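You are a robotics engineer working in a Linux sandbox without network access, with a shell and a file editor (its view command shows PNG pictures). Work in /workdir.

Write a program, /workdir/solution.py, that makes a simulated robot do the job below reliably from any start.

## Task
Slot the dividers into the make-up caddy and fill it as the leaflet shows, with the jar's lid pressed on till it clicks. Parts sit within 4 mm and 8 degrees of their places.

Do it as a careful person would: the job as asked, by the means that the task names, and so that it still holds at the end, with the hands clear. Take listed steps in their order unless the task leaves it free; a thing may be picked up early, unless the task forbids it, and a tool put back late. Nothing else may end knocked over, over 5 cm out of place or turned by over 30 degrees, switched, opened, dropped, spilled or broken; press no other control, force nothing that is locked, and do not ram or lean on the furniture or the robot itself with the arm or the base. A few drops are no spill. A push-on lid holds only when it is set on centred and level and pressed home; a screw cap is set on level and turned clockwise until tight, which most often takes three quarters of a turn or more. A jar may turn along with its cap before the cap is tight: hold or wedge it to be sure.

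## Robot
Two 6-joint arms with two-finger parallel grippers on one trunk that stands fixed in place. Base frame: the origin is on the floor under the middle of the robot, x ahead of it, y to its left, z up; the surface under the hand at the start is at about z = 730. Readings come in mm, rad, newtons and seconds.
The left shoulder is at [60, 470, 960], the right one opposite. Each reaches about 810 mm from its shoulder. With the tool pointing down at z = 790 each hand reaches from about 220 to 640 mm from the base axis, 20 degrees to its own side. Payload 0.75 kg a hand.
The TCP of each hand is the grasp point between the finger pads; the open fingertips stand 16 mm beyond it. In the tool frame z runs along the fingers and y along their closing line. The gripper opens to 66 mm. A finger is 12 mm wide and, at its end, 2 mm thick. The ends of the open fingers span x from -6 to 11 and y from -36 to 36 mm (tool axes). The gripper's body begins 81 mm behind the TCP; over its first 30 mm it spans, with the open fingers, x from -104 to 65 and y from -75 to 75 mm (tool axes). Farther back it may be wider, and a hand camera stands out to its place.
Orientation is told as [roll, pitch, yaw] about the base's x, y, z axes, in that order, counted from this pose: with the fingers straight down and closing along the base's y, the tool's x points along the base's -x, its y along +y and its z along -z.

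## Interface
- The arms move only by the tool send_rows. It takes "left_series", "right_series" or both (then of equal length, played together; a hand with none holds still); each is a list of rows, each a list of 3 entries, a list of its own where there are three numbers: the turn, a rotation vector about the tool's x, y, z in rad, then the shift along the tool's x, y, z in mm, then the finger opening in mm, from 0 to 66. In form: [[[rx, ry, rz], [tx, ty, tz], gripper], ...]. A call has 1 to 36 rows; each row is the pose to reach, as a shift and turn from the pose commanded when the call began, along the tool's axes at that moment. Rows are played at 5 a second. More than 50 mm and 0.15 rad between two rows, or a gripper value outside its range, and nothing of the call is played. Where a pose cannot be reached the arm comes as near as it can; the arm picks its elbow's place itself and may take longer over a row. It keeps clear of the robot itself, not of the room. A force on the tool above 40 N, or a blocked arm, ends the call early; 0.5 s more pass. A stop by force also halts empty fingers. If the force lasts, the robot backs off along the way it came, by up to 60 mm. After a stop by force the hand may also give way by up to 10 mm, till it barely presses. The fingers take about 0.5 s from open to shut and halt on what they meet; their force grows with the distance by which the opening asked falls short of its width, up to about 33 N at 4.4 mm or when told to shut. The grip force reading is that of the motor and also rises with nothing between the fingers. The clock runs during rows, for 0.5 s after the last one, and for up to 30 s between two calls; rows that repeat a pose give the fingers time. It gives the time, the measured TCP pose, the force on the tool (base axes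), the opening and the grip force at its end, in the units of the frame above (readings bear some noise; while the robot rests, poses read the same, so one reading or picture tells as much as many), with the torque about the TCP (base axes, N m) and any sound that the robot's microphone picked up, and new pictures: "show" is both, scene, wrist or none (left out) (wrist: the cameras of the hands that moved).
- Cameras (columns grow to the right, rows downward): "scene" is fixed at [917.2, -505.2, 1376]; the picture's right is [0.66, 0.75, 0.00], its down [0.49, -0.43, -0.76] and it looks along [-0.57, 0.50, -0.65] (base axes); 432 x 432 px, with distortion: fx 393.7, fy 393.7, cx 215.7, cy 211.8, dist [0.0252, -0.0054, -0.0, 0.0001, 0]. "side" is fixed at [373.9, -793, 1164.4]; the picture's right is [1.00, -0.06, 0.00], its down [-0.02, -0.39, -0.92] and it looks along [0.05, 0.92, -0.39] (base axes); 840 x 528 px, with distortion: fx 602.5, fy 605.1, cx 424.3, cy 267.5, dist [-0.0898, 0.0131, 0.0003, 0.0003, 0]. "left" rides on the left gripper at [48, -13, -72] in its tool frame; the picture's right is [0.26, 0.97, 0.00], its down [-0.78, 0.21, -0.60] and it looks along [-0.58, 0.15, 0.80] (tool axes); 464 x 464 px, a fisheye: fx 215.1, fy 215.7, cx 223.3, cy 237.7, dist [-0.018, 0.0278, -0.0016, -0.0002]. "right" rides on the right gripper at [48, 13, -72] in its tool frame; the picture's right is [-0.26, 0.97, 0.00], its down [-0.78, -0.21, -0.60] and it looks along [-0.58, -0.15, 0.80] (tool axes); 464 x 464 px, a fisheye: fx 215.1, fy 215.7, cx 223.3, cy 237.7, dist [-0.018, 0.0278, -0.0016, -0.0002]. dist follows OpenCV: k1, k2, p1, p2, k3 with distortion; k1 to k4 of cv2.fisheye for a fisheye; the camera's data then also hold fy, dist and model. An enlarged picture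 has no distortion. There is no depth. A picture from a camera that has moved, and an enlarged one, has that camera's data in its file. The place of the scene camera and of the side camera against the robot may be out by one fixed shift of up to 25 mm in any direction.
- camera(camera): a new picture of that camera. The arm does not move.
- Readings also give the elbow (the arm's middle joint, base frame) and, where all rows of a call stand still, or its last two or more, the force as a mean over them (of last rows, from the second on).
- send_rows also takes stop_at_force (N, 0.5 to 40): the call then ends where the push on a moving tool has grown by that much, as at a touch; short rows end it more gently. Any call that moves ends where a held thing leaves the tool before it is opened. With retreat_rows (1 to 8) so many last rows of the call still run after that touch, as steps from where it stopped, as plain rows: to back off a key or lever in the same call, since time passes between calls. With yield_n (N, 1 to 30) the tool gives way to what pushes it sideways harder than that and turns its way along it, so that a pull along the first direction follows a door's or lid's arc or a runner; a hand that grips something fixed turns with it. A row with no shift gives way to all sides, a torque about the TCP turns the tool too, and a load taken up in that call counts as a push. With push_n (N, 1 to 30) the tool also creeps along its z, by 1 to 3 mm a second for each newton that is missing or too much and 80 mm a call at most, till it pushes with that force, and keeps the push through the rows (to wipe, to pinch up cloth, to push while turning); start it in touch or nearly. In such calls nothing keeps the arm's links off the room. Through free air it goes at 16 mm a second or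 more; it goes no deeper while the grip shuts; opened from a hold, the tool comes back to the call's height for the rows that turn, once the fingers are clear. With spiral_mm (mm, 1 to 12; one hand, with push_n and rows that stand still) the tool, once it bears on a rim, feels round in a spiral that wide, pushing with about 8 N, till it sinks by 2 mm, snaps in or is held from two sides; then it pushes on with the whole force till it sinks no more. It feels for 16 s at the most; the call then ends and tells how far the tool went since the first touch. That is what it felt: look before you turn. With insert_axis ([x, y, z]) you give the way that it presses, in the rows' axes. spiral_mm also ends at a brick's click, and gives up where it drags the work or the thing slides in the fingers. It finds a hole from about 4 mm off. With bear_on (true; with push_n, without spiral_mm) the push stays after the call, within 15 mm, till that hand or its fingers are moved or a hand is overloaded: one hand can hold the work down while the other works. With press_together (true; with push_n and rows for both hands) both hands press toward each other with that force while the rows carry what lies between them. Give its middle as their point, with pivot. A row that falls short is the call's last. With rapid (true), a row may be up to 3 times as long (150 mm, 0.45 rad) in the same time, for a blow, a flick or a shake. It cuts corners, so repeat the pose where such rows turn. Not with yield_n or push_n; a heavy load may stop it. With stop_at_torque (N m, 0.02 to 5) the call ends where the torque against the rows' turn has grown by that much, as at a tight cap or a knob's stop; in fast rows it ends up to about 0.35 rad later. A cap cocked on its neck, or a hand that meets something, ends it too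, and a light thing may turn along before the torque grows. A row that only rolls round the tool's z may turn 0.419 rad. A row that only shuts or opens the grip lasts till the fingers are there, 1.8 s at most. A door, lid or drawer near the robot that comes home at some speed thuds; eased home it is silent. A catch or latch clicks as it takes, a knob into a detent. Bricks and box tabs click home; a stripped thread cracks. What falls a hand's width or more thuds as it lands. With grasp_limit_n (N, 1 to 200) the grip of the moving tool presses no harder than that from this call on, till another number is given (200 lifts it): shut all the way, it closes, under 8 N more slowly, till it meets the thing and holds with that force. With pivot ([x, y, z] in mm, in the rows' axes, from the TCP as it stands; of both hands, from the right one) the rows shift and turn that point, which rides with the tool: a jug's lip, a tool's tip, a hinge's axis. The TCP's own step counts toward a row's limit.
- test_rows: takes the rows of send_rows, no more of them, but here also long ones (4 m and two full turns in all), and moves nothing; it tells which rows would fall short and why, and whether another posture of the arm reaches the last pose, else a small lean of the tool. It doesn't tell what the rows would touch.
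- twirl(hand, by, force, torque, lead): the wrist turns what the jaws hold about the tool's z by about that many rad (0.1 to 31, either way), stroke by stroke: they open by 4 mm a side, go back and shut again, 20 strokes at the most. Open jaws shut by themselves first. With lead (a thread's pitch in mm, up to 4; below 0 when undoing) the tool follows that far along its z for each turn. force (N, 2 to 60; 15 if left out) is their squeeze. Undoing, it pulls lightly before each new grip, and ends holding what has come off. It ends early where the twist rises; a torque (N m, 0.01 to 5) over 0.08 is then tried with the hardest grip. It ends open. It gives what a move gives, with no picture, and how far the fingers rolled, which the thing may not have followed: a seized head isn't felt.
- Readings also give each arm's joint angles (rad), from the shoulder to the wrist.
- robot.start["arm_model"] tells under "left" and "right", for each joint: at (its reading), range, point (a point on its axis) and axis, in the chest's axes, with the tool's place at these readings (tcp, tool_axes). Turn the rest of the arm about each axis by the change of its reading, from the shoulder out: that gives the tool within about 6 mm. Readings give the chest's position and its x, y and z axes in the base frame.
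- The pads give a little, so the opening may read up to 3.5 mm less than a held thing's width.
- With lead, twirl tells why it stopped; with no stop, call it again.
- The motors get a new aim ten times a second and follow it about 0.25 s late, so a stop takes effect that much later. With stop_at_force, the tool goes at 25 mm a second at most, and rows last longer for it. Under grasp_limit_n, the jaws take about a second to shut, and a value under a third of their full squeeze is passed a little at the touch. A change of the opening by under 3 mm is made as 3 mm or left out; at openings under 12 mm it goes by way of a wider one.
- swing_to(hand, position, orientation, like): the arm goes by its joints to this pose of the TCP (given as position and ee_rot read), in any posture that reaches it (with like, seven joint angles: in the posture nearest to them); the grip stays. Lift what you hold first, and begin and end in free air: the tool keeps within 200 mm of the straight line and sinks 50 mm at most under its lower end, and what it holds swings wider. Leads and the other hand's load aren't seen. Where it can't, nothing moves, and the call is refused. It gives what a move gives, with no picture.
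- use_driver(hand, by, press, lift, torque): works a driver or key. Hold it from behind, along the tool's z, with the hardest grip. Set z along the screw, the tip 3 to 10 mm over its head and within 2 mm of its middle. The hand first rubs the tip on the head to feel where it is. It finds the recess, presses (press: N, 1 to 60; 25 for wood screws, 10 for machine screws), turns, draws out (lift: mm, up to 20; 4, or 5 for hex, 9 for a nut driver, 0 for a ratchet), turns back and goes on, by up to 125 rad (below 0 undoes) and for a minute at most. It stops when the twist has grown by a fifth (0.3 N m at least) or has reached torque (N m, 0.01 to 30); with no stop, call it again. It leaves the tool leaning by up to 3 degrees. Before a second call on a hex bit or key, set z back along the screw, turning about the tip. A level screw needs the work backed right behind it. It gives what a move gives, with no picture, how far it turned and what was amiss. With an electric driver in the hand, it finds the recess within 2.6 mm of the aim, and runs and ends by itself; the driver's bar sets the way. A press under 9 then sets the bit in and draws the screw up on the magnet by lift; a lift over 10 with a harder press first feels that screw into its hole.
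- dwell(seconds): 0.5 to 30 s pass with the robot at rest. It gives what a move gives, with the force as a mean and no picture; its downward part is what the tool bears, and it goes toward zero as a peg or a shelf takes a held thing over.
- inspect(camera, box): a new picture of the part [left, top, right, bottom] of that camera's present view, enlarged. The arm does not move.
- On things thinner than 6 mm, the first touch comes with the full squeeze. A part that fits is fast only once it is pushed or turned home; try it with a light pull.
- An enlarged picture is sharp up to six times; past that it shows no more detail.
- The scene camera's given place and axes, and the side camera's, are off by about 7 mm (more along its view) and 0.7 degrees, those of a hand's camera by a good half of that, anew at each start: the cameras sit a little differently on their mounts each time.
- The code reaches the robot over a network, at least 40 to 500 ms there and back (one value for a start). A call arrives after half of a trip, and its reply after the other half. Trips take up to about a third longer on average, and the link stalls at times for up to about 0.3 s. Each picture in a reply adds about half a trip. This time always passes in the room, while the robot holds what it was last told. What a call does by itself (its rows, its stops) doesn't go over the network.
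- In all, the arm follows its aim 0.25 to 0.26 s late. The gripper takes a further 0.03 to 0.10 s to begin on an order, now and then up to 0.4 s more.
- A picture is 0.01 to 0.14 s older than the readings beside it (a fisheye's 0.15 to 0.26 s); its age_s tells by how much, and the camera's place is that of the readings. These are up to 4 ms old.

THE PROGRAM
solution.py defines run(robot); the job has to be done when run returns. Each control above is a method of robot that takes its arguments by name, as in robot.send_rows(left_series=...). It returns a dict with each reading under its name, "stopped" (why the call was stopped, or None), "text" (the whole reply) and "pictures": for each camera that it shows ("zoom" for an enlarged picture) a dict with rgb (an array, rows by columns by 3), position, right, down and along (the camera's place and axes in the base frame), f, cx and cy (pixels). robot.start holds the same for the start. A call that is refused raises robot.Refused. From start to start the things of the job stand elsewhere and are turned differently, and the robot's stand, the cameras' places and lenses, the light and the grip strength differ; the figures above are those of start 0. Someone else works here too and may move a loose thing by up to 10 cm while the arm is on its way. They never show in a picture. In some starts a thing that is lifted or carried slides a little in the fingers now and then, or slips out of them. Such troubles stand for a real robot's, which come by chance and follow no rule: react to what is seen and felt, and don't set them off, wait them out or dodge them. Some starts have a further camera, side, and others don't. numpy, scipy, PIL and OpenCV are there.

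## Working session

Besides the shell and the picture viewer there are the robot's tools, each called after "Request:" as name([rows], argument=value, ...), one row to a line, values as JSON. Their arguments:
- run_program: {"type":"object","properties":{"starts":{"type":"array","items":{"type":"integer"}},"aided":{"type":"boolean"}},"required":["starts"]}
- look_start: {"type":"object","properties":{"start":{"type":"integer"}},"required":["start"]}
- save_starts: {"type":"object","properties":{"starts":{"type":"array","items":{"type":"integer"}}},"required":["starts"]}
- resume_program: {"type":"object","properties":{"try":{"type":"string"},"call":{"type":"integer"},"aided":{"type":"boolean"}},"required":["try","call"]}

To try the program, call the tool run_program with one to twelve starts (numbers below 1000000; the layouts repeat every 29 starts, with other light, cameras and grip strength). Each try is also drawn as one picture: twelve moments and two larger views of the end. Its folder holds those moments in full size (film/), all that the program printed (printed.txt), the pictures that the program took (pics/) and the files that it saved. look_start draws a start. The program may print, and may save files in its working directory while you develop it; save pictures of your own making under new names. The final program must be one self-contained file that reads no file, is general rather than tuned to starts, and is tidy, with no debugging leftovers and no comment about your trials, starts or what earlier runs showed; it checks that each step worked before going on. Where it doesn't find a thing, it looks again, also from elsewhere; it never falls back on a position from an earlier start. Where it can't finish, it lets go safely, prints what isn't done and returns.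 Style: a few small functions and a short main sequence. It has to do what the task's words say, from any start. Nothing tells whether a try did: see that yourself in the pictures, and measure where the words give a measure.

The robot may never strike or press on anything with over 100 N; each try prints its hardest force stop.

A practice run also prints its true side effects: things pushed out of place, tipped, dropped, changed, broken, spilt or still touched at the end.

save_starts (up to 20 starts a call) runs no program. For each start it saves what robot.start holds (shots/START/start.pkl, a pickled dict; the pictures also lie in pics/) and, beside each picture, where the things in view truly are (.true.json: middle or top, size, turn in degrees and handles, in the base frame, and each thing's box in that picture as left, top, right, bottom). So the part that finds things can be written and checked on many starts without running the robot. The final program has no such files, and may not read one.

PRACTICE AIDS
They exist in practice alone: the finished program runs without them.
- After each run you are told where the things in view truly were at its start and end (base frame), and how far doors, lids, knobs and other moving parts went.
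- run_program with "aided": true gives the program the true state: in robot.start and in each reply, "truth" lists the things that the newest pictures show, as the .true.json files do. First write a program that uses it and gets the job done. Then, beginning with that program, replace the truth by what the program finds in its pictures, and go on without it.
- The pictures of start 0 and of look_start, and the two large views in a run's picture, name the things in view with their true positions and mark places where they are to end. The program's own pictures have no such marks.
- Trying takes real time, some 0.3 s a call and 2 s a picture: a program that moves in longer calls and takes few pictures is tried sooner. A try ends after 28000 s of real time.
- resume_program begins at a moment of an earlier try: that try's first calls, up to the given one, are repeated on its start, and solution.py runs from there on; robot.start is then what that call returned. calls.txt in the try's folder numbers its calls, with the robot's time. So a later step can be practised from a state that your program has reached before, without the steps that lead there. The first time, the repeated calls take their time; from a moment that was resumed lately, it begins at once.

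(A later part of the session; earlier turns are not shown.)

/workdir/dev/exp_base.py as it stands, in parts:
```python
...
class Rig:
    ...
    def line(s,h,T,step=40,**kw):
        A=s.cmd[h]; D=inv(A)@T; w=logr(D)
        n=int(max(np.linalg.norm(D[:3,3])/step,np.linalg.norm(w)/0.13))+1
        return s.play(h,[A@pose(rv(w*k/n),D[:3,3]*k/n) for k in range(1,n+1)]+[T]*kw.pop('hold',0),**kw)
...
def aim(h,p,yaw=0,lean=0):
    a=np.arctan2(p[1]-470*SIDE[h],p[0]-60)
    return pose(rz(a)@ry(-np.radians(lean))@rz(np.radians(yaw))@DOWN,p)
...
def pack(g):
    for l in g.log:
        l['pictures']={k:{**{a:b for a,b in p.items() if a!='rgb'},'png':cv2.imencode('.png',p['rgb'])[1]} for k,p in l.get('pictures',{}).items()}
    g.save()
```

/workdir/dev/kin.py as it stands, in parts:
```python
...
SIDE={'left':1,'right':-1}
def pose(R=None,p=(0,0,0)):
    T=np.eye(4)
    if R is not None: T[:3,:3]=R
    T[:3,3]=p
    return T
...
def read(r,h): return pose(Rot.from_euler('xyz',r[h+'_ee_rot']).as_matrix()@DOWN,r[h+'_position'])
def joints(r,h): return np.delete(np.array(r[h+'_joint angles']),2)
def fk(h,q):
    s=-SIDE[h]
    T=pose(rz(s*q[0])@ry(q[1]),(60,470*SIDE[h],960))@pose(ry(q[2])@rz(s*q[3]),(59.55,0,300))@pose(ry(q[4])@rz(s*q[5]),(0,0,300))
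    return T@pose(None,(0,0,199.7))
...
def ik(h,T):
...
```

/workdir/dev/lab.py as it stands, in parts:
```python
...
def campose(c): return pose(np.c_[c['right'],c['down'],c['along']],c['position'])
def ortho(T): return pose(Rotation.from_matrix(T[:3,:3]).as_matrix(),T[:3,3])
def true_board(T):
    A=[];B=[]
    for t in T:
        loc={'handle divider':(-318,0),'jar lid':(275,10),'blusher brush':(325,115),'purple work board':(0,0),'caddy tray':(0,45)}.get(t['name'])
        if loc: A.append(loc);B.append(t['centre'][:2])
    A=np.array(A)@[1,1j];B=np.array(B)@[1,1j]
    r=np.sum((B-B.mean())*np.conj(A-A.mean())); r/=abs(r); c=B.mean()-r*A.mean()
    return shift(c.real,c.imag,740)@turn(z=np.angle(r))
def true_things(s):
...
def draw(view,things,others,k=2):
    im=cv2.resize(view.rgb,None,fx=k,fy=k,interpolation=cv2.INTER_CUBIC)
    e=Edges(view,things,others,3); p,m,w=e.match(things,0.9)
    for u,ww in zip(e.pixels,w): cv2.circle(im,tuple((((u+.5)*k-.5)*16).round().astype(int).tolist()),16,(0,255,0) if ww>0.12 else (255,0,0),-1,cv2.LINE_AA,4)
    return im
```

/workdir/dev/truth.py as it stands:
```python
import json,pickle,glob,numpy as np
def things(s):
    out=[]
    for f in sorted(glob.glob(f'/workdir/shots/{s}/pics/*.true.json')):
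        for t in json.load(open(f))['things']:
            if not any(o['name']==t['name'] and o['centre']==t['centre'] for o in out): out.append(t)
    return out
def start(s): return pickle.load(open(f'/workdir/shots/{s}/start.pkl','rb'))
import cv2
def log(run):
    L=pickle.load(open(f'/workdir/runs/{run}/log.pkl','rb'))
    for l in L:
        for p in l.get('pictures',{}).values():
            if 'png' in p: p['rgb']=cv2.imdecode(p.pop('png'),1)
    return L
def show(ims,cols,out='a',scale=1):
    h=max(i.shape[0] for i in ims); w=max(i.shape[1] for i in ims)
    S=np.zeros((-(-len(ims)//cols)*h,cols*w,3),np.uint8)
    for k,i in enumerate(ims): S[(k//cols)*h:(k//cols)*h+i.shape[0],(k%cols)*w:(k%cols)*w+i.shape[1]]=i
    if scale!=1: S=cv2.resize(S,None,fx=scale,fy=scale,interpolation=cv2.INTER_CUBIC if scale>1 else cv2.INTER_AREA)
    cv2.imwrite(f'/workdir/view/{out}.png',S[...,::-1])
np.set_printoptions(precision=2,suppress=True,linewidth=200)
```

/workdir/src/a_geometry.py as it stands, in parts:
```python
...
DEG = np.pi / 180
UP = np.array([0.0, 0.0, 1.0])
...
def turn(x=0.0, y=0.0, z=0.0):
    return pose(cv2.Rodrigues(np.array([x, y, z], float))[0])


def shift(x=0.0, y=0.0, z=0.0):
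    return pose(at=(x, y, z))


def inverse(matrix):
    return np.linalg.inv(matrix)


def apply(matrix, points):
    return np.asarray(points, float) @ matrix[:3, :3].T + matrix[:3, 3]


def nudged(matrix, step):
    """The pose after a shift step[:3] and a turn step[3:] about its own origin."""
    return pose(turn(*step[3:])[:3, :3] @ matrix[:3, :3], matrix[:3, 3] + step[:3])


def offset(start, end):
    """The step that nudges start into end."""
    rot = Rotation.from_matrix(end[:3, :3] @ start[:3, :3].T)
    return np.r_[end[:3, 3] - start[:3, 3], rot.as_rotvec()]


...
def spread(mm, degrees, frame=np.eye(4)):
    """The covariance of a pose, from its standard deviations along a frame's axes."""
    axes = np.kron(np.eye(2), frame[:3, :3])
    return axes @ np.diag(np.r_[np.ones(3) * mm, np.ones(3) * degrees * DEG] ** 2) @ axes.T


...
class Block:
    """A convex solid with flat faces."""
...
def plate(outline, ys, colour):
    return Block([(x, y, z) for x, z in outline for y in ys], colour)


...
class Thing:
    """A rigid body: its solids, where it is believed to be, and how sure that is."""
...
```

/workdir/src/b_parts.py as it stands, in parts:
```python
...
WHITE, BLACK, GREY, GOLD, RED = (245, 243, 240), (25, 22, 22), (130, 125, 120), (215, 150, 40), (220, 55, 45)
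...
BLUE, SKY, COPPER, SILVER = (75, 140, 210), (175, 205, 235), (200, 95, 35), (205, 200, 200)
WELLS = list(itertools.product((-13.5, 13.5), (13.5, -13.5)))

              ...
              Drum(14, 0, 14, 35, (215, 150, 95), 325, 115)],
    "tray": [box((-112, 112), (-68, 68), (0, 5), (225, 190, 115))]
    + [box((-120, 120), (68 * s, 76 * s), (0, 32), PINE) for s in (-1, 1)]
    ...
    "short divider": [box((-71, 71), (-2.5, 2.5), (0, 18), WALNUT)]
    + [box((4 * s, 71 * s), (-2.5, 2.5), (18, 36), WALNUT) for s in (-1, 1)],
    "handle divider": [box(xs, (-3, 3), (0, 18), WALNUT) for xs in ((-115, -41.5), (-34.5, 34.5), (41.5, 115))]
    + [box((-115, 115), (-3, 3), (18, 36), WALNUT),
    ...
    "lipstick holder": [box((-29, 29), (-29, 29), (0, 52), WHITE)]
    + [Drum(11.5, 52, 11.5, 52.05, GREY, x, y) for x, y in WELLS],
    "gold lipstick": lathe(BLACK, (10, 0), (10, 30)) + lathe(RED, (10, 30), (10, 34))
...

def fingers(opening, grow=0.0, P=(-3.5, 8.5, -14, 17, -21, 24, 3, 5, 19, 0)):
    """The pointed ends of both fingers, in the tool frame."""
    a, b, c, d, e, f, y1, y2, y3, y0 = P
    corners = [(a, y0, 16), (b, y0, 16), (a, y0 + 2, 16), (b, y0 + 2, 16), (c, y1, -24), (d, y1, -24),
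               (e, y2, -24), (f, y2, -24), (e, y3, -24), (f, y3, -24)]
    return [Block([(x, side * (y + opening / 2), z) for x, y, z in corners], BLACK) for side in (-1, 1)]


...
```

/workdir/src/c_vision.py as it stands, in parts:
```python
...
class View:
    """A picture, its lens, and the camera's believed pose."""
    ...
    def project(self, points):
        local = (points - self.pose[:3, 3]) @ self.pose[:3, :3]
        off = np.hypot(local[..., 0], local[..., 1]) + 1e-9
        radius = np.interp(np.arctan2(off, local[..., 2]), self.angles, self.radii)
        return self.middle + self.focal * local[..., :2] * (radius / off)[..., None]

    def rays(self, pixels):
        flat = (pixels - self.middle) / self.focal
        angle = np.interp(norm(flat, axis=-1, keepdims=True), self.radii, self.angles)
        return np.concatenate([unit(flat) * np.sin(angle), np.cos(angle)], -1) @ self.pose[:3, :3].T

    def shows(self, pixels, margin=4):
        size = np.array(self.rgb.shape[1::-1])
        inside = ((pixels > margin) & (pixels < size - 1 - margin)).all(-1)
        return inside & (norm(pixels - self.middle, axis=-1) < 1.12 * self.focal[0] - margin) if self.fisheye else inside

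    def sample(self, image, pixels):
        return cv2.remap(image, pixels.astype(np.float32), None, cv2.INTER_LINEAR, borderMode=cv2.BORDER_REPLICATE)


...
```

```bash
cd /workdir; python3 - <<'E'
s=open('src/b_parts.py').read()
s=s[:s.index("def fingers")]+'''def fingers(opening):
    """The pointed ends of both fingers, in the tool frame."""
    corners = [*itertools.product((-1.7, 8.2), (0.2, 2), [15.9]), *itertools.product((-19, 18.3), (4.8, 23.3), [-34])]
    return [Block([(x, s * (y + opening / 2), z) for x, y, z in corners], BLACK) for s in (-1, 1)]


def palm(opening, side):
    """The rest of the gripper, in the tool frame."""
    knuckle = [(-21, -33), (20, -33), (26, -42), (26, -52), (19, -70), (-21, -70), (-29, -52), (-29, -42)]
    return [plate(knuckle, (s * (opening / 2 + 5), s * (opening / 2 + 29)), BLACK) for s in (-1, 1)] + [
        box((-28, 28), (-76, 76), (-97, -70), BLACK), box((-36, 26), (-26, 26), (-215, -97), BLACK),
        plate([(-36, -105), (-36, -135), (-75, -135), (-115, -114), (-104, -92)], (-22, 22), BLACK),
        box((28, 65), (side * -26, 0), (-94, -69), BLACK)]
'''
open('src/b_parts.py','w').write(s)
E
cd dev; cat > t6.py <<'E'
from lab import *
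import kin
run=sys.argv[1]; s=int(run.split('start')[1])
L=log(run); TT,oth=true_things(s); P0=[t.pose for t in TT]
MT={}
for h in kin.SIDE:
    vs=[]
    for l in [l for l in L if h in l['pictures'] and l[h+'_opening']>65][:6]:
        c=l['pictures'][h]; M=ortho(inverse(kin.read(l,h))@campose(c)); M[:3,3]=(48,-13*kin.SIDE[h],-73.6)
        v=View(c,M,spread(3,.25)); f=Thing('f',fingers(66)); f.cov=spread(.001,.001)
        r=fit([v],[f],[Thing('p',palm(66,kin.SIDE[h])[:2])],(8,4,2,1.2)); vs.append(offset(M,v.pose)); M0=M
    print(h,np.median(vs,0)*[1,1,1,57,57,57],np.std(vs,0)*[1,1,1,57,57,57]); MT[h]=nudged(M0,np.median(vs,0))
out=[];ims=[]
for l in L:
  for h in kin.SIDE:
    if h not in l['pictures'] or l['tag']=='grip': continue
    for t,p in zip(TT,P0): t.pose=p
    T=kin.read(l,h); v=View(l['pictures'][h],T@MT[h],spread(8,3)); t0=time.time()
    g=Thing('g',fingers(66)+palm(66,kin.SIDE[h])[:2]); v.blinds=[g]
    for bl in ((14,),(8,),(4,),(2,1.2)):
        g.pose=v.pose@inverse(MT[h]); r=fit([v],TT,oth,bl)
    A=v.pose@inverse(MT[h]); q=sum(a[0]*a[1] for a in r.values())/sum(a[1] for a in r.values())
    out.append(dict(h=h,q=kin.joints(l,h),read=T,true=A,score=q,cmd=l['cmd'][h],cam=v.pose,mount=MT[h]))
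    if len(sys.argv)>2: print(h,round(q,2),offset(T,A)*[1,1,1,57.3,57.3,57.3],kin.joints(l,h),round(time.time()-t0,2))
    if len(out) in (5,30): ims.append(draw(v,TT,oth))
pickle.dump(out,open(f'cal_{s}.pkl','wb')); show(ims,2)
E
python3 t6.py 005_start0 v
```

```text
left [-0.07 -2.09  2.37  0.46  0.04 -0.32] [0.07 0.11 0.1  0.03 0.06 0.03]
right [ 0.46  1.84  1.    0.2   0.2  -0.31] [0.05 0.15 0.07 0.04 0.03 0.04]
left 0.87 [ 4.72  3.38  0.35  2.94 -1.85  1.22] [0.9  0.27 1.24 0.   1.64 0.9 ] 0.29
right 0.87 [-1.03 -1.43  2.28  1.02  2.37  0.37] [ 0.54  0.23  1.41 -0.    1.53  0.54] 0.23
left 0.83 [ 0.78  0.89 -0.64  3.31 -0.11 -0.56] [0.4  0.13 1.91 0.02 0.92 1.55] 0.24
left 0.82 [ 2.03  3.47  0.73  3.25 -0.52 -0.06] [0.53 0.25 1.65 0.01 1.29 0.17] 0.26
left 0.85 [ 2.29  1.05 -1.12  3.06 -0.83  0.58] [0.63 0.55 1.2  0.01 1.21 1.  ] 0.25
left 0.87 [ 4.23  2.65 -0.11  2.87 -0.85  1.6 ] [ 0.93  0.89  0.57  0.    1.54 -1.03] 0.24
left 0.89 [-1.21 -3.89 -4.67  2.17 -0.39 -0.53] [0.76 0.51 1.47 0.01 0.44 1.67] 0.25
left 0.92 [-2.01 -4.94 -4.4   2.05  0.29 -1.3 ] [ 0.64  0.32  1.83  0.01  0.26 -1.19] 0.23
left 0.86 [ 2.17  0.88 -3.09  2.28 -1.26  0.57] [ 0.91  0.64  1.03 -0.    1.02  0.96] 0.27
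left 0.83 [ 0.23 -3.33 -2.92  2.14  0.72 -1.14] [ 0.45  0.06  2.04  0.02  0.42 -0.85] 0.26
left 0.89 [ 0.35 -0.87 -2.6   2.42  0.28 -0.63] [ 0.72  0.15  1.84  0.01  0.52 -1.24] 0.23
left 0.85 [ 2.06  0.86 -0.51  3.33 -0.54  0.19] [0.49 0.39 1.49 0.   1.17 1.05] 0.23
left 0.87 [ 1.1  -0.54 -2.93  1.89 -0.71 -0.13] [ 1.04  0.52  1.3  -0.01  0.69  0.78] 0.24
left 0.9 [-0.84 -1.7  -4.59  1.73 -0.37 -1.02] [0.96 0.3  1.75 0.01 0.36 1.05] 0.28
left 0.9 [ 1.95  0.88 -3.01  2.22 -0.75 -0.24] [ 0.89  0.08  1.85 -0.01  0.79 -0.26] 0.27
left 0.9 [ 1.16 -0.02 -4.13  2.45  0.35 -0.21] [ 0.81  0.46  1.36 -0.    0.68 -1.  ] 0.21
left 0.91 [ 1.95  0.66 -2.58  2.09 -0.57 -0.09] [ 0.95  0.53  1.26 -0.01  0.81 -0.42] 0.25
left 0.88 [ 0.1  -1.52 -4.32  2.14 -0.55 -0.56] [0.72 0.33 1.59 0.01 0.63 0.46] 0.25
left 0.81 [ 3.28  1.62  0.11  2.88 -1.06  0.02] [ 0.77  0.32  1.6  -0.    1.08  1.73] 0.22
left 0.88 [ 1.61  0.91 -2.58  1.82 -0.88 -0.23] [ 1.02  0.52  1.36 -0.01  0.74  0.93] 0.26
left 0.85 [ 3.29  1.7  -2.23  2.17 -1.16 -0.23] [ 0.95  0.27  1.7  -0.    0.89  0.58] 0.29
left 0.81 [ 1.38  0.96 -0.96  2.64  0.19 -0.2 ] [ 0.48  0.16  1.77  0.01  0.93 -0.47] 0.28
left 0.89 [ 4.1   2.13  0.11  2.73 -0.89  0.87] [ 0.97  0.78  0.84 -0.01  1.33 -0.75] 0.23
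left 0.86 [ 0.75 -1.09 -3.41  2.12 -0.43 -0.52] [0.76 0.   1.99 0.01 0.56 0.95] 0.29
right 0.87 [ 0.28 -4.66 -0.01  0.64  1.69 -0.05] [ 0.59  0.36  1.4  -0.    1.04 -0.65] 0.25
right 0.88 [ 2.08 -5.68 -0.74 -0.27  2.16 -0.68] [ 0.92  0.14  1.95 -0.01  0.72  1.28] 0.27
right 0.84 [ 4.86 -6.81 -1.61 -0.22  1.78 -0.37] [ 0.82  0.59  1.25 -0.01  0.66  0.94] 0.22
right 0.9 [ 5.13 -6.85 -2.33 -0.43  1.79 -0.88] [ 0.86  0.11  1.94 -0.01  0.34  1.04] 0.27
right 0.91 [ 1.1  -3.82  0.36  0.24  2.07  0.38] [0.73 0.68 0.91 0.   1.3  0.42] 0.26
right 0.88 [ 1.95 -4.88  2.08  1.03  2.39  1.03] [ 0.69  0.95  0.49 -0.    1.76 -1.41] 0.27
right 0.85 [ 0.34 -3.91  2.32  1.2   2.13  0.38] [ 0.56  0.77  0.87 -0.    1.6  -0.92] 0.3
right 0.88 [ 1.99 -4.49  1.46  0.33  2.86  0.12] [ 0.82  0.58  1.17 -0.01  1.31  1.3 ] 0.24
right 0.88 [ 4.05 -6.95 -1.92 -0.09  1.64 -0.72] [ 0.78  0.3   1.67 -0.03  0.53 -0.34] 0.22
right 0.86 [ 0.2  -4.18  0.99  0.88  1.84 -0.02] [ 0.61  0.52  1.27 -0.    1.22 -0.98] 0.28
right 0.92 [ 4.87 -6.81 -0.12 -0.06  2.2   0.64] [ 0.91  0.91  0.64 -0.01  1.18 -0.61] 0.19
right 0.82 [-1.18 -2.89 -0.49  1.07  1.92 -0.37] [ 0.52 -0.01  2.1   0.    1.02 -0.04] 0.22
right 0.87 [ 0.46 -3.79  3.06  1.37  2.1   0.77] [ 0.54  0.67  0.87  0.    1.67 -1.52] 0.26
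right 0.88 [ 1.07 -5.67  0.94 -0.13  2.22 -0.45] [ 0.96  0.41  1.55 -0.01  1.07 -0.34] 0.28
right 0.91 [ 4.23 -7.41 -0.69 -0.28  1.8  -0.8 ] [ 0.94  0.38  1.68 -0.02  0.64 -0.82] 0.23
right 0.86 [ 4.05 -6.25  0.02 -0.33  2.6   0.41] [ 0.99  0.88  0.7  -0.01  1.29  0.98] 0.28
right 0.86 [ 2.57 -6.38  0.92 -0.22  2.26  0.38] [ 1.09  0.62  0.99 -0.01  1.35 -0.87] 0.2
right 0.85 [ 2.01 -6.47  0.95 -0.09  2.06 -0.46] [ 0.95  0.29  1.68 -0.02  0.92 -1.3 ] 0.24
right 0.81 [-0.98 -1.75  2.1   0.82  2.74 -0.29] [ 0.58 -0.08  2.05 -0.    1.17  1.34] 0.19
right 0.81 [ 0.36 -5.19 -0.93  0.74  1.53 -0.47] [ 0.46  0.19  1.7  -0.01  0.73 -0.59] 0.23
right 0.89 [ 4.82 -7.71 -0.99 -0.26  1.82 -0.46] [ 1.07  0.58  1.29 -0.01  0.79 -1.62] 0.21
right 0.89 [ 0.67 -5.06 -0.07  0.14  2.05 -0.52] [ 0.79  0.18  1.77 -0.01  0.92  0.  ] 0.27
```

View /workdir/view/a.png

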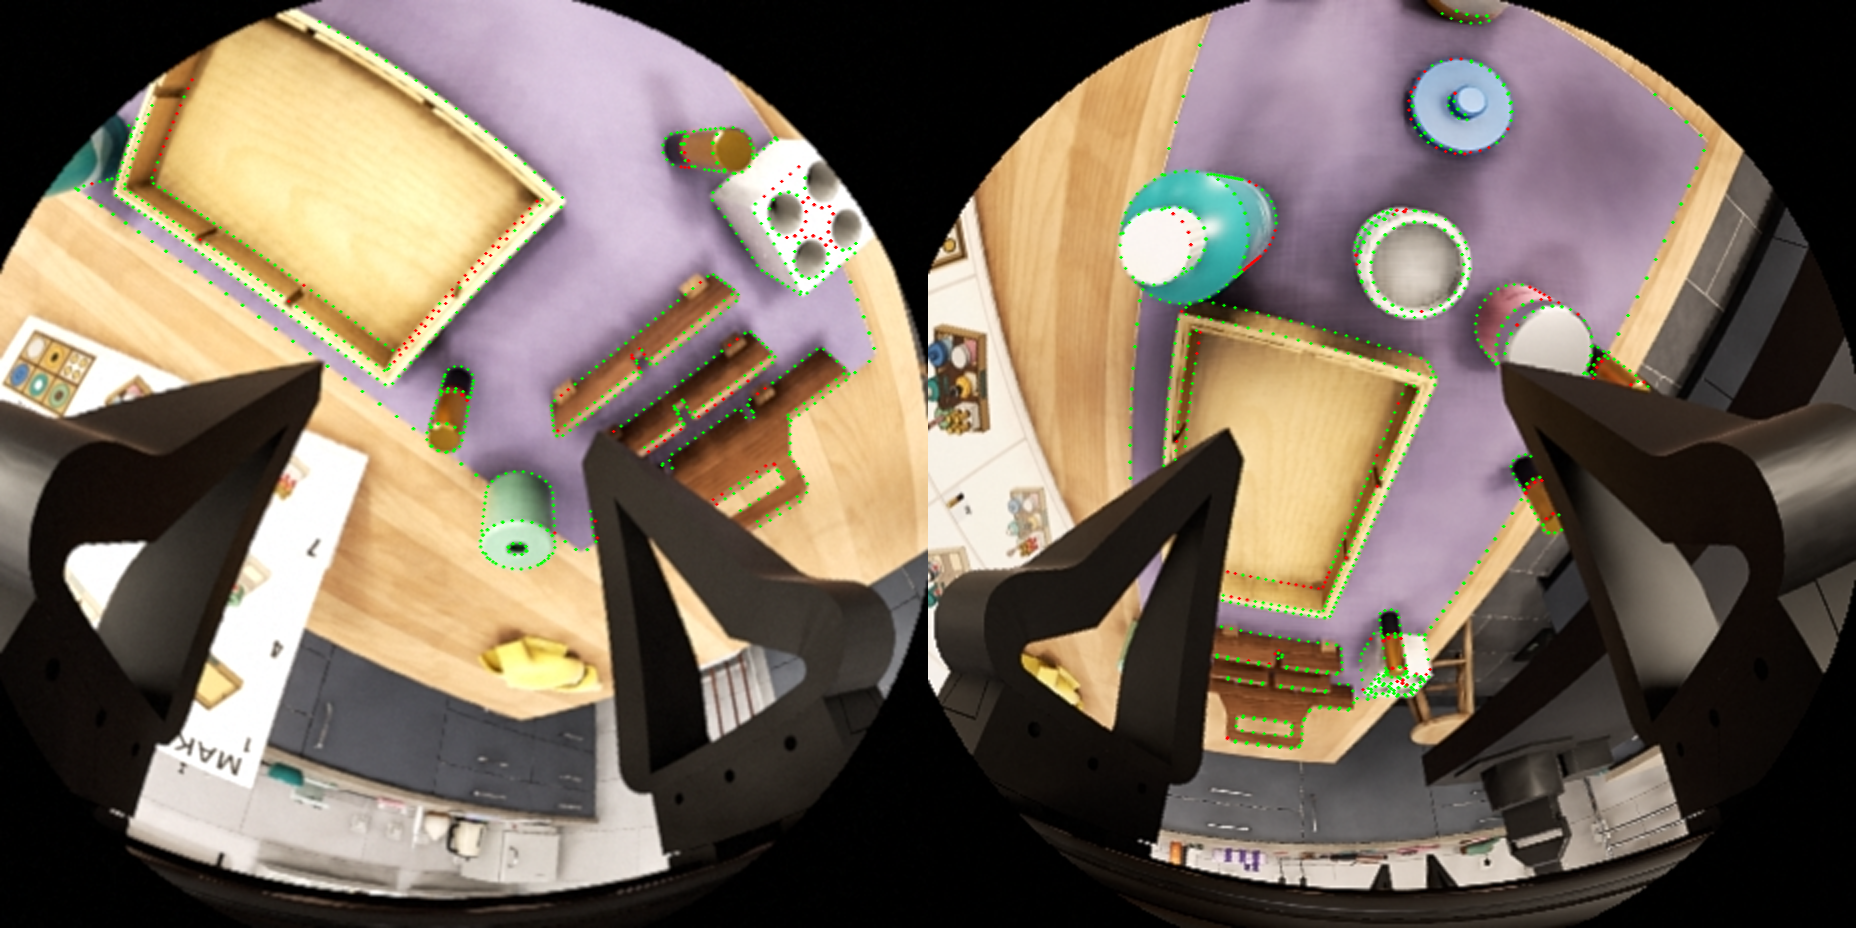

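```bash
cd /workdir/dev; cat > t7.py <<'E'
from lab import *
import kin
L=log('006_start0'); TT,oth=true_things(0); C=pickle.load(open('cal_0.pkl','rb')); MT={c['h']:c['mount'] for c in C}
N={}
for t in TT: N.setdefault(t.name,t)
def trans(v,P,s,th=12):
    c=v.sample(v.rgb.astype('f'),v.project(P)[None])[0]@TONES.T
    g=norm(c[4:]-c[:-4],axis=1); i=np.flatnonzero((g[1:-1]>g[:-2])&(g[1:-1]>=g[2:])&(g[1:-1]>th))+1
    return ' '.join(f'{s[k+2]:.1f}({g[k]:.0f})' for k in i)
Lc=lambda t,x,y,z:apply(t.pose,np.stack(np.broadcast_arrays(x,y,z),1))
nt=0;ims=[]
for l in L:
    if l['tag']=='pose':
        h=l['hand']; T=kin.read(l,h); v=View(l['pictures'][h],T@MT[h],spread(8,3))
        g=Thing('g',fingers(66)+palm(66,kin.SIDE[h])[:2]); v.blinds=[g]
        for bl in ((14,),(8,),(4,),(2,1.2)):
            g.pose=v.pose@inverse(MT[h]); r=fit([v],[t for t in TT if t.name!='lipstick holder'],oth,bl)
    elif 'zoom' in l['pictures'] and l['tag']!='hull':
        z=View(l['pictures']['zoom'],v.pose,spread(.2,.1)); z.blinds=[g]; n=l['tag']
        if n=='leaf':
            for yy in (0,): 
                a,b=np.meshgrid(np.arange(-260,260,.7),np.arange(420,100,-.7)); ims.append(z.sample(v.rgb,v.project(apply(TT[0].pose,np.stack([a,b,0*a-10],-1)))))
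            continue
        t=N[n]; p0=t.pose
        if n=='lipstick holder': t=Thing(n,t.solids[:1],t.pose); t.cov=spread((1,1,.3),(.1,.1,1))
        fit([z],[t]+([TT[0]] if n=='tray' else []),oth+[TT[0]],(4,2,1.5))
        print(n,offset(v.pose,z.pose)*[1,1,1,215,215,215],offset(p0,t.pose)[:3])
        if n=='lipstick holder':
            s=np.arange(-32,32,.1)
            for y in (-15,15): print(trans(z,Lc(t,s,y,52),s),'|',trans(z,Lc(t,y,s,52),s))
        if n=='brush stand': s=np.arange(-32,32,.1); print(trans(z,Lc(t,s,0,56),s,4))
        if n=='handle divider': s=np.arange(-70,70,.2); print(trans(z,Lc(t,s,3,3),s,10))
        if n=='tray':
            nt+=1
            if nt==2: s=np.arange(-50,50,.1); print(trans(z,Lc(t,s,-69.5,31),s,5)); s=np.arange(-80,-60,.1);print(trans(z,Lc(t,-50,s,32),s,5))
            if nt==3:
                s=np.arange(-50,50,.2); print(trans(z,Lc(t,s,68,20),s,8)); s=np.arange(-3,40,.3);print(trans(z,Lc(t,0,68,s),s,4))
            if nt in(1,4): s=np.arange(-10,10,.1); print(trans(z,Lc(t,-113.5 if nt==1 else 113.5,s,31),s,5))
    
for t in (): pass
# leaflet corners in the side zoom
S=np.load('side0.npy'); zv=View(dict(rgb=None,f=976.4,cx=101.6,cy=267.3),S,None); B=inverse(TT[0].pose); e=apply(B,S[:3,3])
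for nm,px in dict(bl=(344,286),br=(645,513),back=(840,470)).items():
    d=B[:3,:3]@zv.rays(np.array(px,float)); print(nm,e+d*(-9-e[2])/d[2])
d=B[:3,:3]@zv.rays(np.array((496,33.))); print([e+d*(x-e[0])/d[0] for x in (-170,-190,-210)])
show(ims,1)
E
python3 t7.py
cat > t8.py <<'E'
from lab import *
import kin
from scipy.optimize import least_squares
for s in sys.argv[1:]:
  C=pickle.load(open(f'cal_{s}.pkl','rb'))
  for h in kin.SIDE:
    D=[c for c in C if c['h']==h and c['score']>.7]
    def design(c,kind):
        q=c['q']; T=kin.fk(h,q); J=np.array([offset(T,kin.fk(h,q+1e-4*e))/1e-4 for e in np.eye(6)]).T
        Bs=np.array([offset(T,nudged(np.eye(4),1e-4*e)@T)/1e-4 for e in np.eye(6)]).T; Tl=np.kron(np.eye(2),T[:3,:3])
        r=np.hypot(T[0,3]-60,T[1,3]-470*kin.SIDE[h])/500
        G=np.c_[J[:,1]*r,J[:,2]*np.sin(q[1]+q[2]),J[:,4]*np.sin(q[1]+q[2]+q[4])]
        lag=kin.ik(h,c['cmd'])-q
        return np.hstack([dict(j=J,b=Bs,t=Tl,g=G,s=J*(q-[.7,.4,1.4,0,1,0]),l=J*lag*50)[k] for k in kind])
    W=np.array([1,1,1,150,150,150])
    for kind in ('j','jt','jtb','jtbg','jtbs','jtbgs','jtbgl'):
        A=np.vstack([design(c,kind)*W[:,None] for c in D]); y=np.concatenate([offset(c['read'],c['true'])*W for c in D])
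        sc=norm(A,axis=0); x=np.linalg.solve((A/sc).T@(A/sc)+1e-5*np.eye(len(sc)),(A/sc).T@y)/sc
        print(s,h,kind,(y-A@x).reshape(-1,6).std(0)/W*[1,1,1,57,57,57],x[:6]*57.3 if len(kind)<3 else '',x[6:]*[1,1,1,57,57,57] if kind=='jt' else '',x[-6:]*50 if 'l' in kind else '')
E
python3 t8.py 0
```

```text
lipstick holder [ 0.05 -0.01 -0.45  0.13  0.02  0.01] [-1.27  0.17  1.02]
-29.1(88) -25.3(42) -23.6(36) -6.5(34) -3.8(68) 3.8(79) 19.0(19) 25.2(60) 29.1(71) | -29.1(71) -25.3(52) -20.7(13) -3.9(52) 3.7(35) 4.7(35) 23.5(28) 25.1(20) 29.1(92)
-29.1(96) -25.2(63) -24.2(62) -5.7(43) -3.8(52) 3.9(92) 19.8(22) 25.2(54) 29.1(70) | -29.1(75) -25.3(53) -19.4(14) -3.9(48) 3.8(39) 6.0(27) 22.3(16) 25.1(24) 29.0(81)
short divider [-0.03 -0.04  0.01 -0.24  0.1  -0.13] [ 0.11  0.16 -0.  ]
brush stand [-0.06 -0.04  0.19 -0.13 -0.23 -0.04] [ 0.23  0.16 -0.  ]
-29.7(4) -27.7(50) -8.8(21) -6.9(60) -6.1(5) -5.6(7) 7.0(62) 8.4(12) 25.2(25) 28.2(61)
handle divider [-0.02  0.02 -0.02  0.19  0.19 -0.11] [ 0.07 -0.06  0.  ]
-64.8(17) -48.0(13) -41.0(13) -34.8(18) 35.2(23) 41.2(22) 49.6(22) 66.6(27)
tray [-0.   -0.01 -0.   -0.04  0.01 -0.03] [0.01 0.05 0.  ]
-3.2(21) -2.3(24) -1.5(6) -1.2(5) 3.8(43) 5.2(15)
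tray [ 0.04 -0.    0.02 -0.01  0.19  0.06] [-0.15  0.01 -0.  ]
-40.9(57) -36.6(15) -34.8(43) -33.6(17) 35.3(66) 36.2(5) 36.5(6) 37.1(6) 37.8(8)
-79.7(26) -78.3(5) -76.0(50) -71.6(61) -71.0(35) -70.6(31) -69.0(15) -68.2(27)
tray [ 0.11 -0.03 -0.08  0.07  0.07  0.1 ] [0.32 0.1  0.  ]
-40.8(41) -34.8(40) 34.6(21) 35.8(29) 36.8(13) 40.8(28)
0.9(4) 6.3(24) 9.0(6) 9.6(5) 11.7(6) 12.6(6) 24.3(5) 31.5(30) 34.8(23) 36.3(22)
cotton pad jar [ 0.02 -0.02 -0.68  0.07  0.07 -0.02] [-0.07  0.07  0.01]
jar lid [ 0.1  -0.13 -0.53  0.24 -0.05  0.04] [-0.38  0.54  0.01]
toner bottle [ 0.08 -0.04 -0.33  0.09  0.42 -0.14] [-0.32  0.17  0.  ]
tray [ 0.    0.01  0.04 -0.28 -0.   -0.05] [-0.   -0.04 -0.  ]
-4.4(23) 2.4(46) 3.6(50) 4.9(28)
blusher brush [-0.02 -0.04 -0.02  0.17  0.21 -0.11] [0.09 0.15 0.  ]
cologne bottle [ 0.1  -0.02 -0.21  0.08  0.32 -0.07] [-0.39  0.08  0.  ]
bl [-147.59  215.11   -9.  ]
br [248.39 338.41  -9.  ]
back [196.58 515.94  -9.  ]
[array([-170.  ,  346.59,  259.44]), array([-190.  ,  354.74,  256.  ]), array([-210.  ,  362.89,  252.55])]
0 left j [1.14 1.06 1.19 0.21 0.33 0.14] [ 0.68  0.87 -1.25 -3.    1.63  1.68]  
0 left jt [1.17 1.08 1.19 0.14 0.21 0.1 ] [ 0.71  0.97 -1.38 -3.14  1.74  0.9 ] [ 0.16  0.03 -0.4   0.28 -0.11 -0.89] 
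0 left jtb [0.39 0.41 0.54 0.07 0.16 0.1 ]   
0 left jtbg [0.37 0.42 0.52 0.07 0.15 0.1 ]   
0 left jtbs [0.38 0.4  0.54 0.07 0.16 0.09]   
0 left jtbgs [0.37 0.4  0.51 0.07 0.15 0.09]   
0 left jtbgl [0.38 0.38 0.47 0.07 0.16 0.09]   [ 0.01 -0.04 -0.06  0.06  0.   -0.04]
0 right j [0.73 1.23 0.69 0.13 0.23 0.1 ] [-1.27  0.16 -0.51  2.23  1.55 -1.78]  
0 right jt [0.52 1.14 0.81 0.14 0.16 0.1 ] [-1.31  0.29 -0.41  2.34  1.27 -0.94] [-0.15  0.12 -1.76  0.16  0.15 -0.93] 
0 right jtb [0.42 0.4  0.55 0.09 0.13 0.1 ]   
0 right jtbg [0.44 0.4  0.48 0.09 0.13 0.1 ]   
0 right jtbs [0.44 0.39 0.49 0.09 0.13 0.09]   
0 right jtbgs [0.44 0.4  0.47 0.09 0.12 0.09]   
0 right jtbgl [0.43 0.4  0.49 0.09 0.13 0.1 ]   [-0.03 -0.01 -0.04  0.04 -0.05  0.01]
```

```bash
cd /workdir
sed -i 's/(-13.5, 13.5), (13.5, -13.5)/(-14.5, 14.5), (14.5, -14.5)/; s/Drum(11.5, 52, 11.5, 52.05/Drum(10.7, 52, 10.7, 52.05/; s/(0, 5), (225/(0, 6), (225/; s/(-115, -41.5), (-34.5, 34.5), (41.5, 115)/(-115, -41), (-35, 35), (41, 115)/; s/box((4 \* s, 71/box((3.5 * s, 71/' src/b_parts.py
cat > src/d_search.py <<'E'


# ---------------------------------------------------------------- searching

BOARD_TOP = 740


def camera_pose(picture):
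    axes = np.stack([picture["right"], picture["down"], picture["along"]], 1)
    return pose(Rotation.from_matrix(axes).as_matrix(), picture["position"])


def find_board(views):
    """The rough pose of the work board: the rectangle that covers the most purple."""
    cell, half = 5, 130
    xs, ys = np.meshgrid(*[cell * np.arange(-half, half + 1)] * 2)
    floor = np.stack([xs, ys, 0 * xs], -1)
    votes = np.zeros(xs.shape, np.float32)
    centre = shift(450, 0, BOARD_TOP)
    for view in views:
        pixels = view.project(apply(centre, floor))
        red, green, blue = view.sample(view.rgb, pixels).astype(float).transpose(2, 0, 1)
        purple = (red + blue > 2.16 * green) & (blue > 1.06 * green) & (red > 0.95 * green) & (green > 50)
        wood = (red > 1.15 * blue) & (green > 1.03 * blue) & (green > 90)
        votes += view.shows(pixels) * (purple - 0.7 * wood)
    options = []
    for heading in np.arange(-140, -39):
        rotation = cv2.getRotationMatrix2D((half, half), float(heading), 1)
        cover = cv2.blur(cv2.warpAffine(votes, rotation, votes.shape), (720 // cell + 1, 320 // cell + 1),
                         borderType=cv2.BORDER_CONSTANT)
        options.append((cover.max(), centre @ turn(z=heading * DEG) @ shift(*floor.reshape(-1, 3)[cover.argmax()])))
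    return max(options, key=lambda option: option[0])
E
cd dev; cat > t9.py <<'E'
from lab import *
o=[]
for s in range(40):
    st=start(s); c,B=find_board([View(p,camera_pose(p),None) for k,p in st['pictures'].items() if k!='side'])
    o.append(np.r_[c,(offset(true_board(things(s)),B)*[1,1,1,57,57,57])[[0,1,5]]])
o=np.array(o); print(o.T.round(1))
E
python3 t9.py
cat > exp3.py <<'E'
def run(robot):
    g=Rig(robot)
    c,B=find_board([View(p,camera_pose(p),None) for k,p in robot.start['pictures'].items()])
    print(B.round(3).tolist())
    for h in SIDE: g.line(h,aim(h,(330,SIDE[h]*400,1010)))
    for h in SIDE:
        s=SIDE[h]
        for x,y,z in ((300,-50,270),(330,130,240),(120,120,240),(100,-50,240)):
            p=apply(B,(-s*x,y,z))
            for lean in range(0,60,5):
                a=np.arctan2(p[1]-470*s,p[0]-60); yaw=np.degrees(np.arctan2(B[1,1],B[0,1])-a)
                T=aim(h,p,yaw*.5,lean); q=ik(h,T)
                if q is not None and q[2]>.55: break
                p=p-15*np.array([np.cos(a),np.sin(a),0])
            g.line(h,T,show='wrist',tag='pose',hold=2)
        sh=np.array([60,470*s,0]); d=np.array([np.cos(.5),-s*np.sin(.5),0]); e=np.cross(UP,d)
        for r,lean in ((380,0),(520,0),(620,30),(560,10),(450,30)):
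            for dz,dy,yaw in ((40,15,10),(0,0,0)):
                g.line(h,aim(h,sh+r*d+dy*e+UP*(950+dz),yaw,lean),tag='lag',step=20)
        g.line(h,aim(h,(330,s*400,1010)),show='wrist',tag='pose',hold=2)
    pack(g)
E
cd ..; cat src/*.py dev/kin.py dev/exp_base.py dev/exp3.py > solution.py; sed -i 's/^    print(B.round.*//' solution.py
```

```text
[[   0.8    0.6    0.7    0.8    0.7    0.6    0.7    0.9    0.7    0.8    0.9    0.9    0.8    1.1    0.8    0.8    0.9    0.6    0.8    0.9    0.8    1.     0.7    0.8    0.8    0.9    0.6    0.5
     1.     0.9    0.6    0.7    0.9    0.6    0.8    0.6    0.9    0.9    0.8    0.9]
 [   0.6    4.     7.1  -20.5   10.3   -6.2   -7.     4.8    2.7   -0.2   -5.9    8.1  -12.1    4.1  -19.4   18.4   -2.8   -7.3    4.7    3.1    5.8    0.2   -8.7  -10.2    7.5  -10.8   -1.3 -130.7
     2.5    1.9  -33.1    0.6  -10.2    6.2    1.    -8.3    0.1    2.2   -7.4    4.3]
 [  -9.4  -12.4    4.7    0.7   18.    -3.3    4.3    0.7    5.5   13.5   -1.1   -8.7    5.2   -4.3   19.2   16.1   -0.9    4.9  -48.5   -8.5    9.    -7.8   19.2   -5.8  -14.7    1.2    4.1  -30.7
   -16.     4.9  -12.9   -1.4    8.4  -16.9   -0.7    4.     0.8   15.4   15.4    3.6]
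 [   2.8   -3.6   -1.4    0.2   -1.5   -2.4   -1.1    0.1   -0.8   -5.6   -0.2   -2.2   -0.     0.8    2.7   -1.     0.7    0.5   -0.5   -4.4    0.1   -0.5   -0.3   -0.8   -0.7   -0.2   -1.5   19.4
    -1.     0.8   -0.6   -3.4   -0.8    0.5   -0.4   -0.1   -0.    -0.9   -0.7   -0.2]]
```

```bash
cd /workdir; python3 - <<'E'
s=open('dev/exp3.py').read()
s=s.replace("""    c,B=find_board([View(p,camera_pose(p),None) for k,p in robot.start['pictures'].items()])
    print(B.round(3).tolist())
""","""    t=[t for t in robot.start['truth'] if t['name'] in ('caddy tray','purple work board')][0]
    B=shift(*t['centre'][:2],740)@turn(z=t['yaw']*DEG)@shift(0,-45*(t['name']=='caddy tray'),0)
""")
open('dev/exp3.py','w').write(s)
E
cat src/*.py dev/kin.py dev/exp_base.py dev/exp3.py | sed 's/return pose(at=(x, y, z))/return pose(np.eye(3),(x, y, z))/' > solution.py
```

```text
(no output)
```

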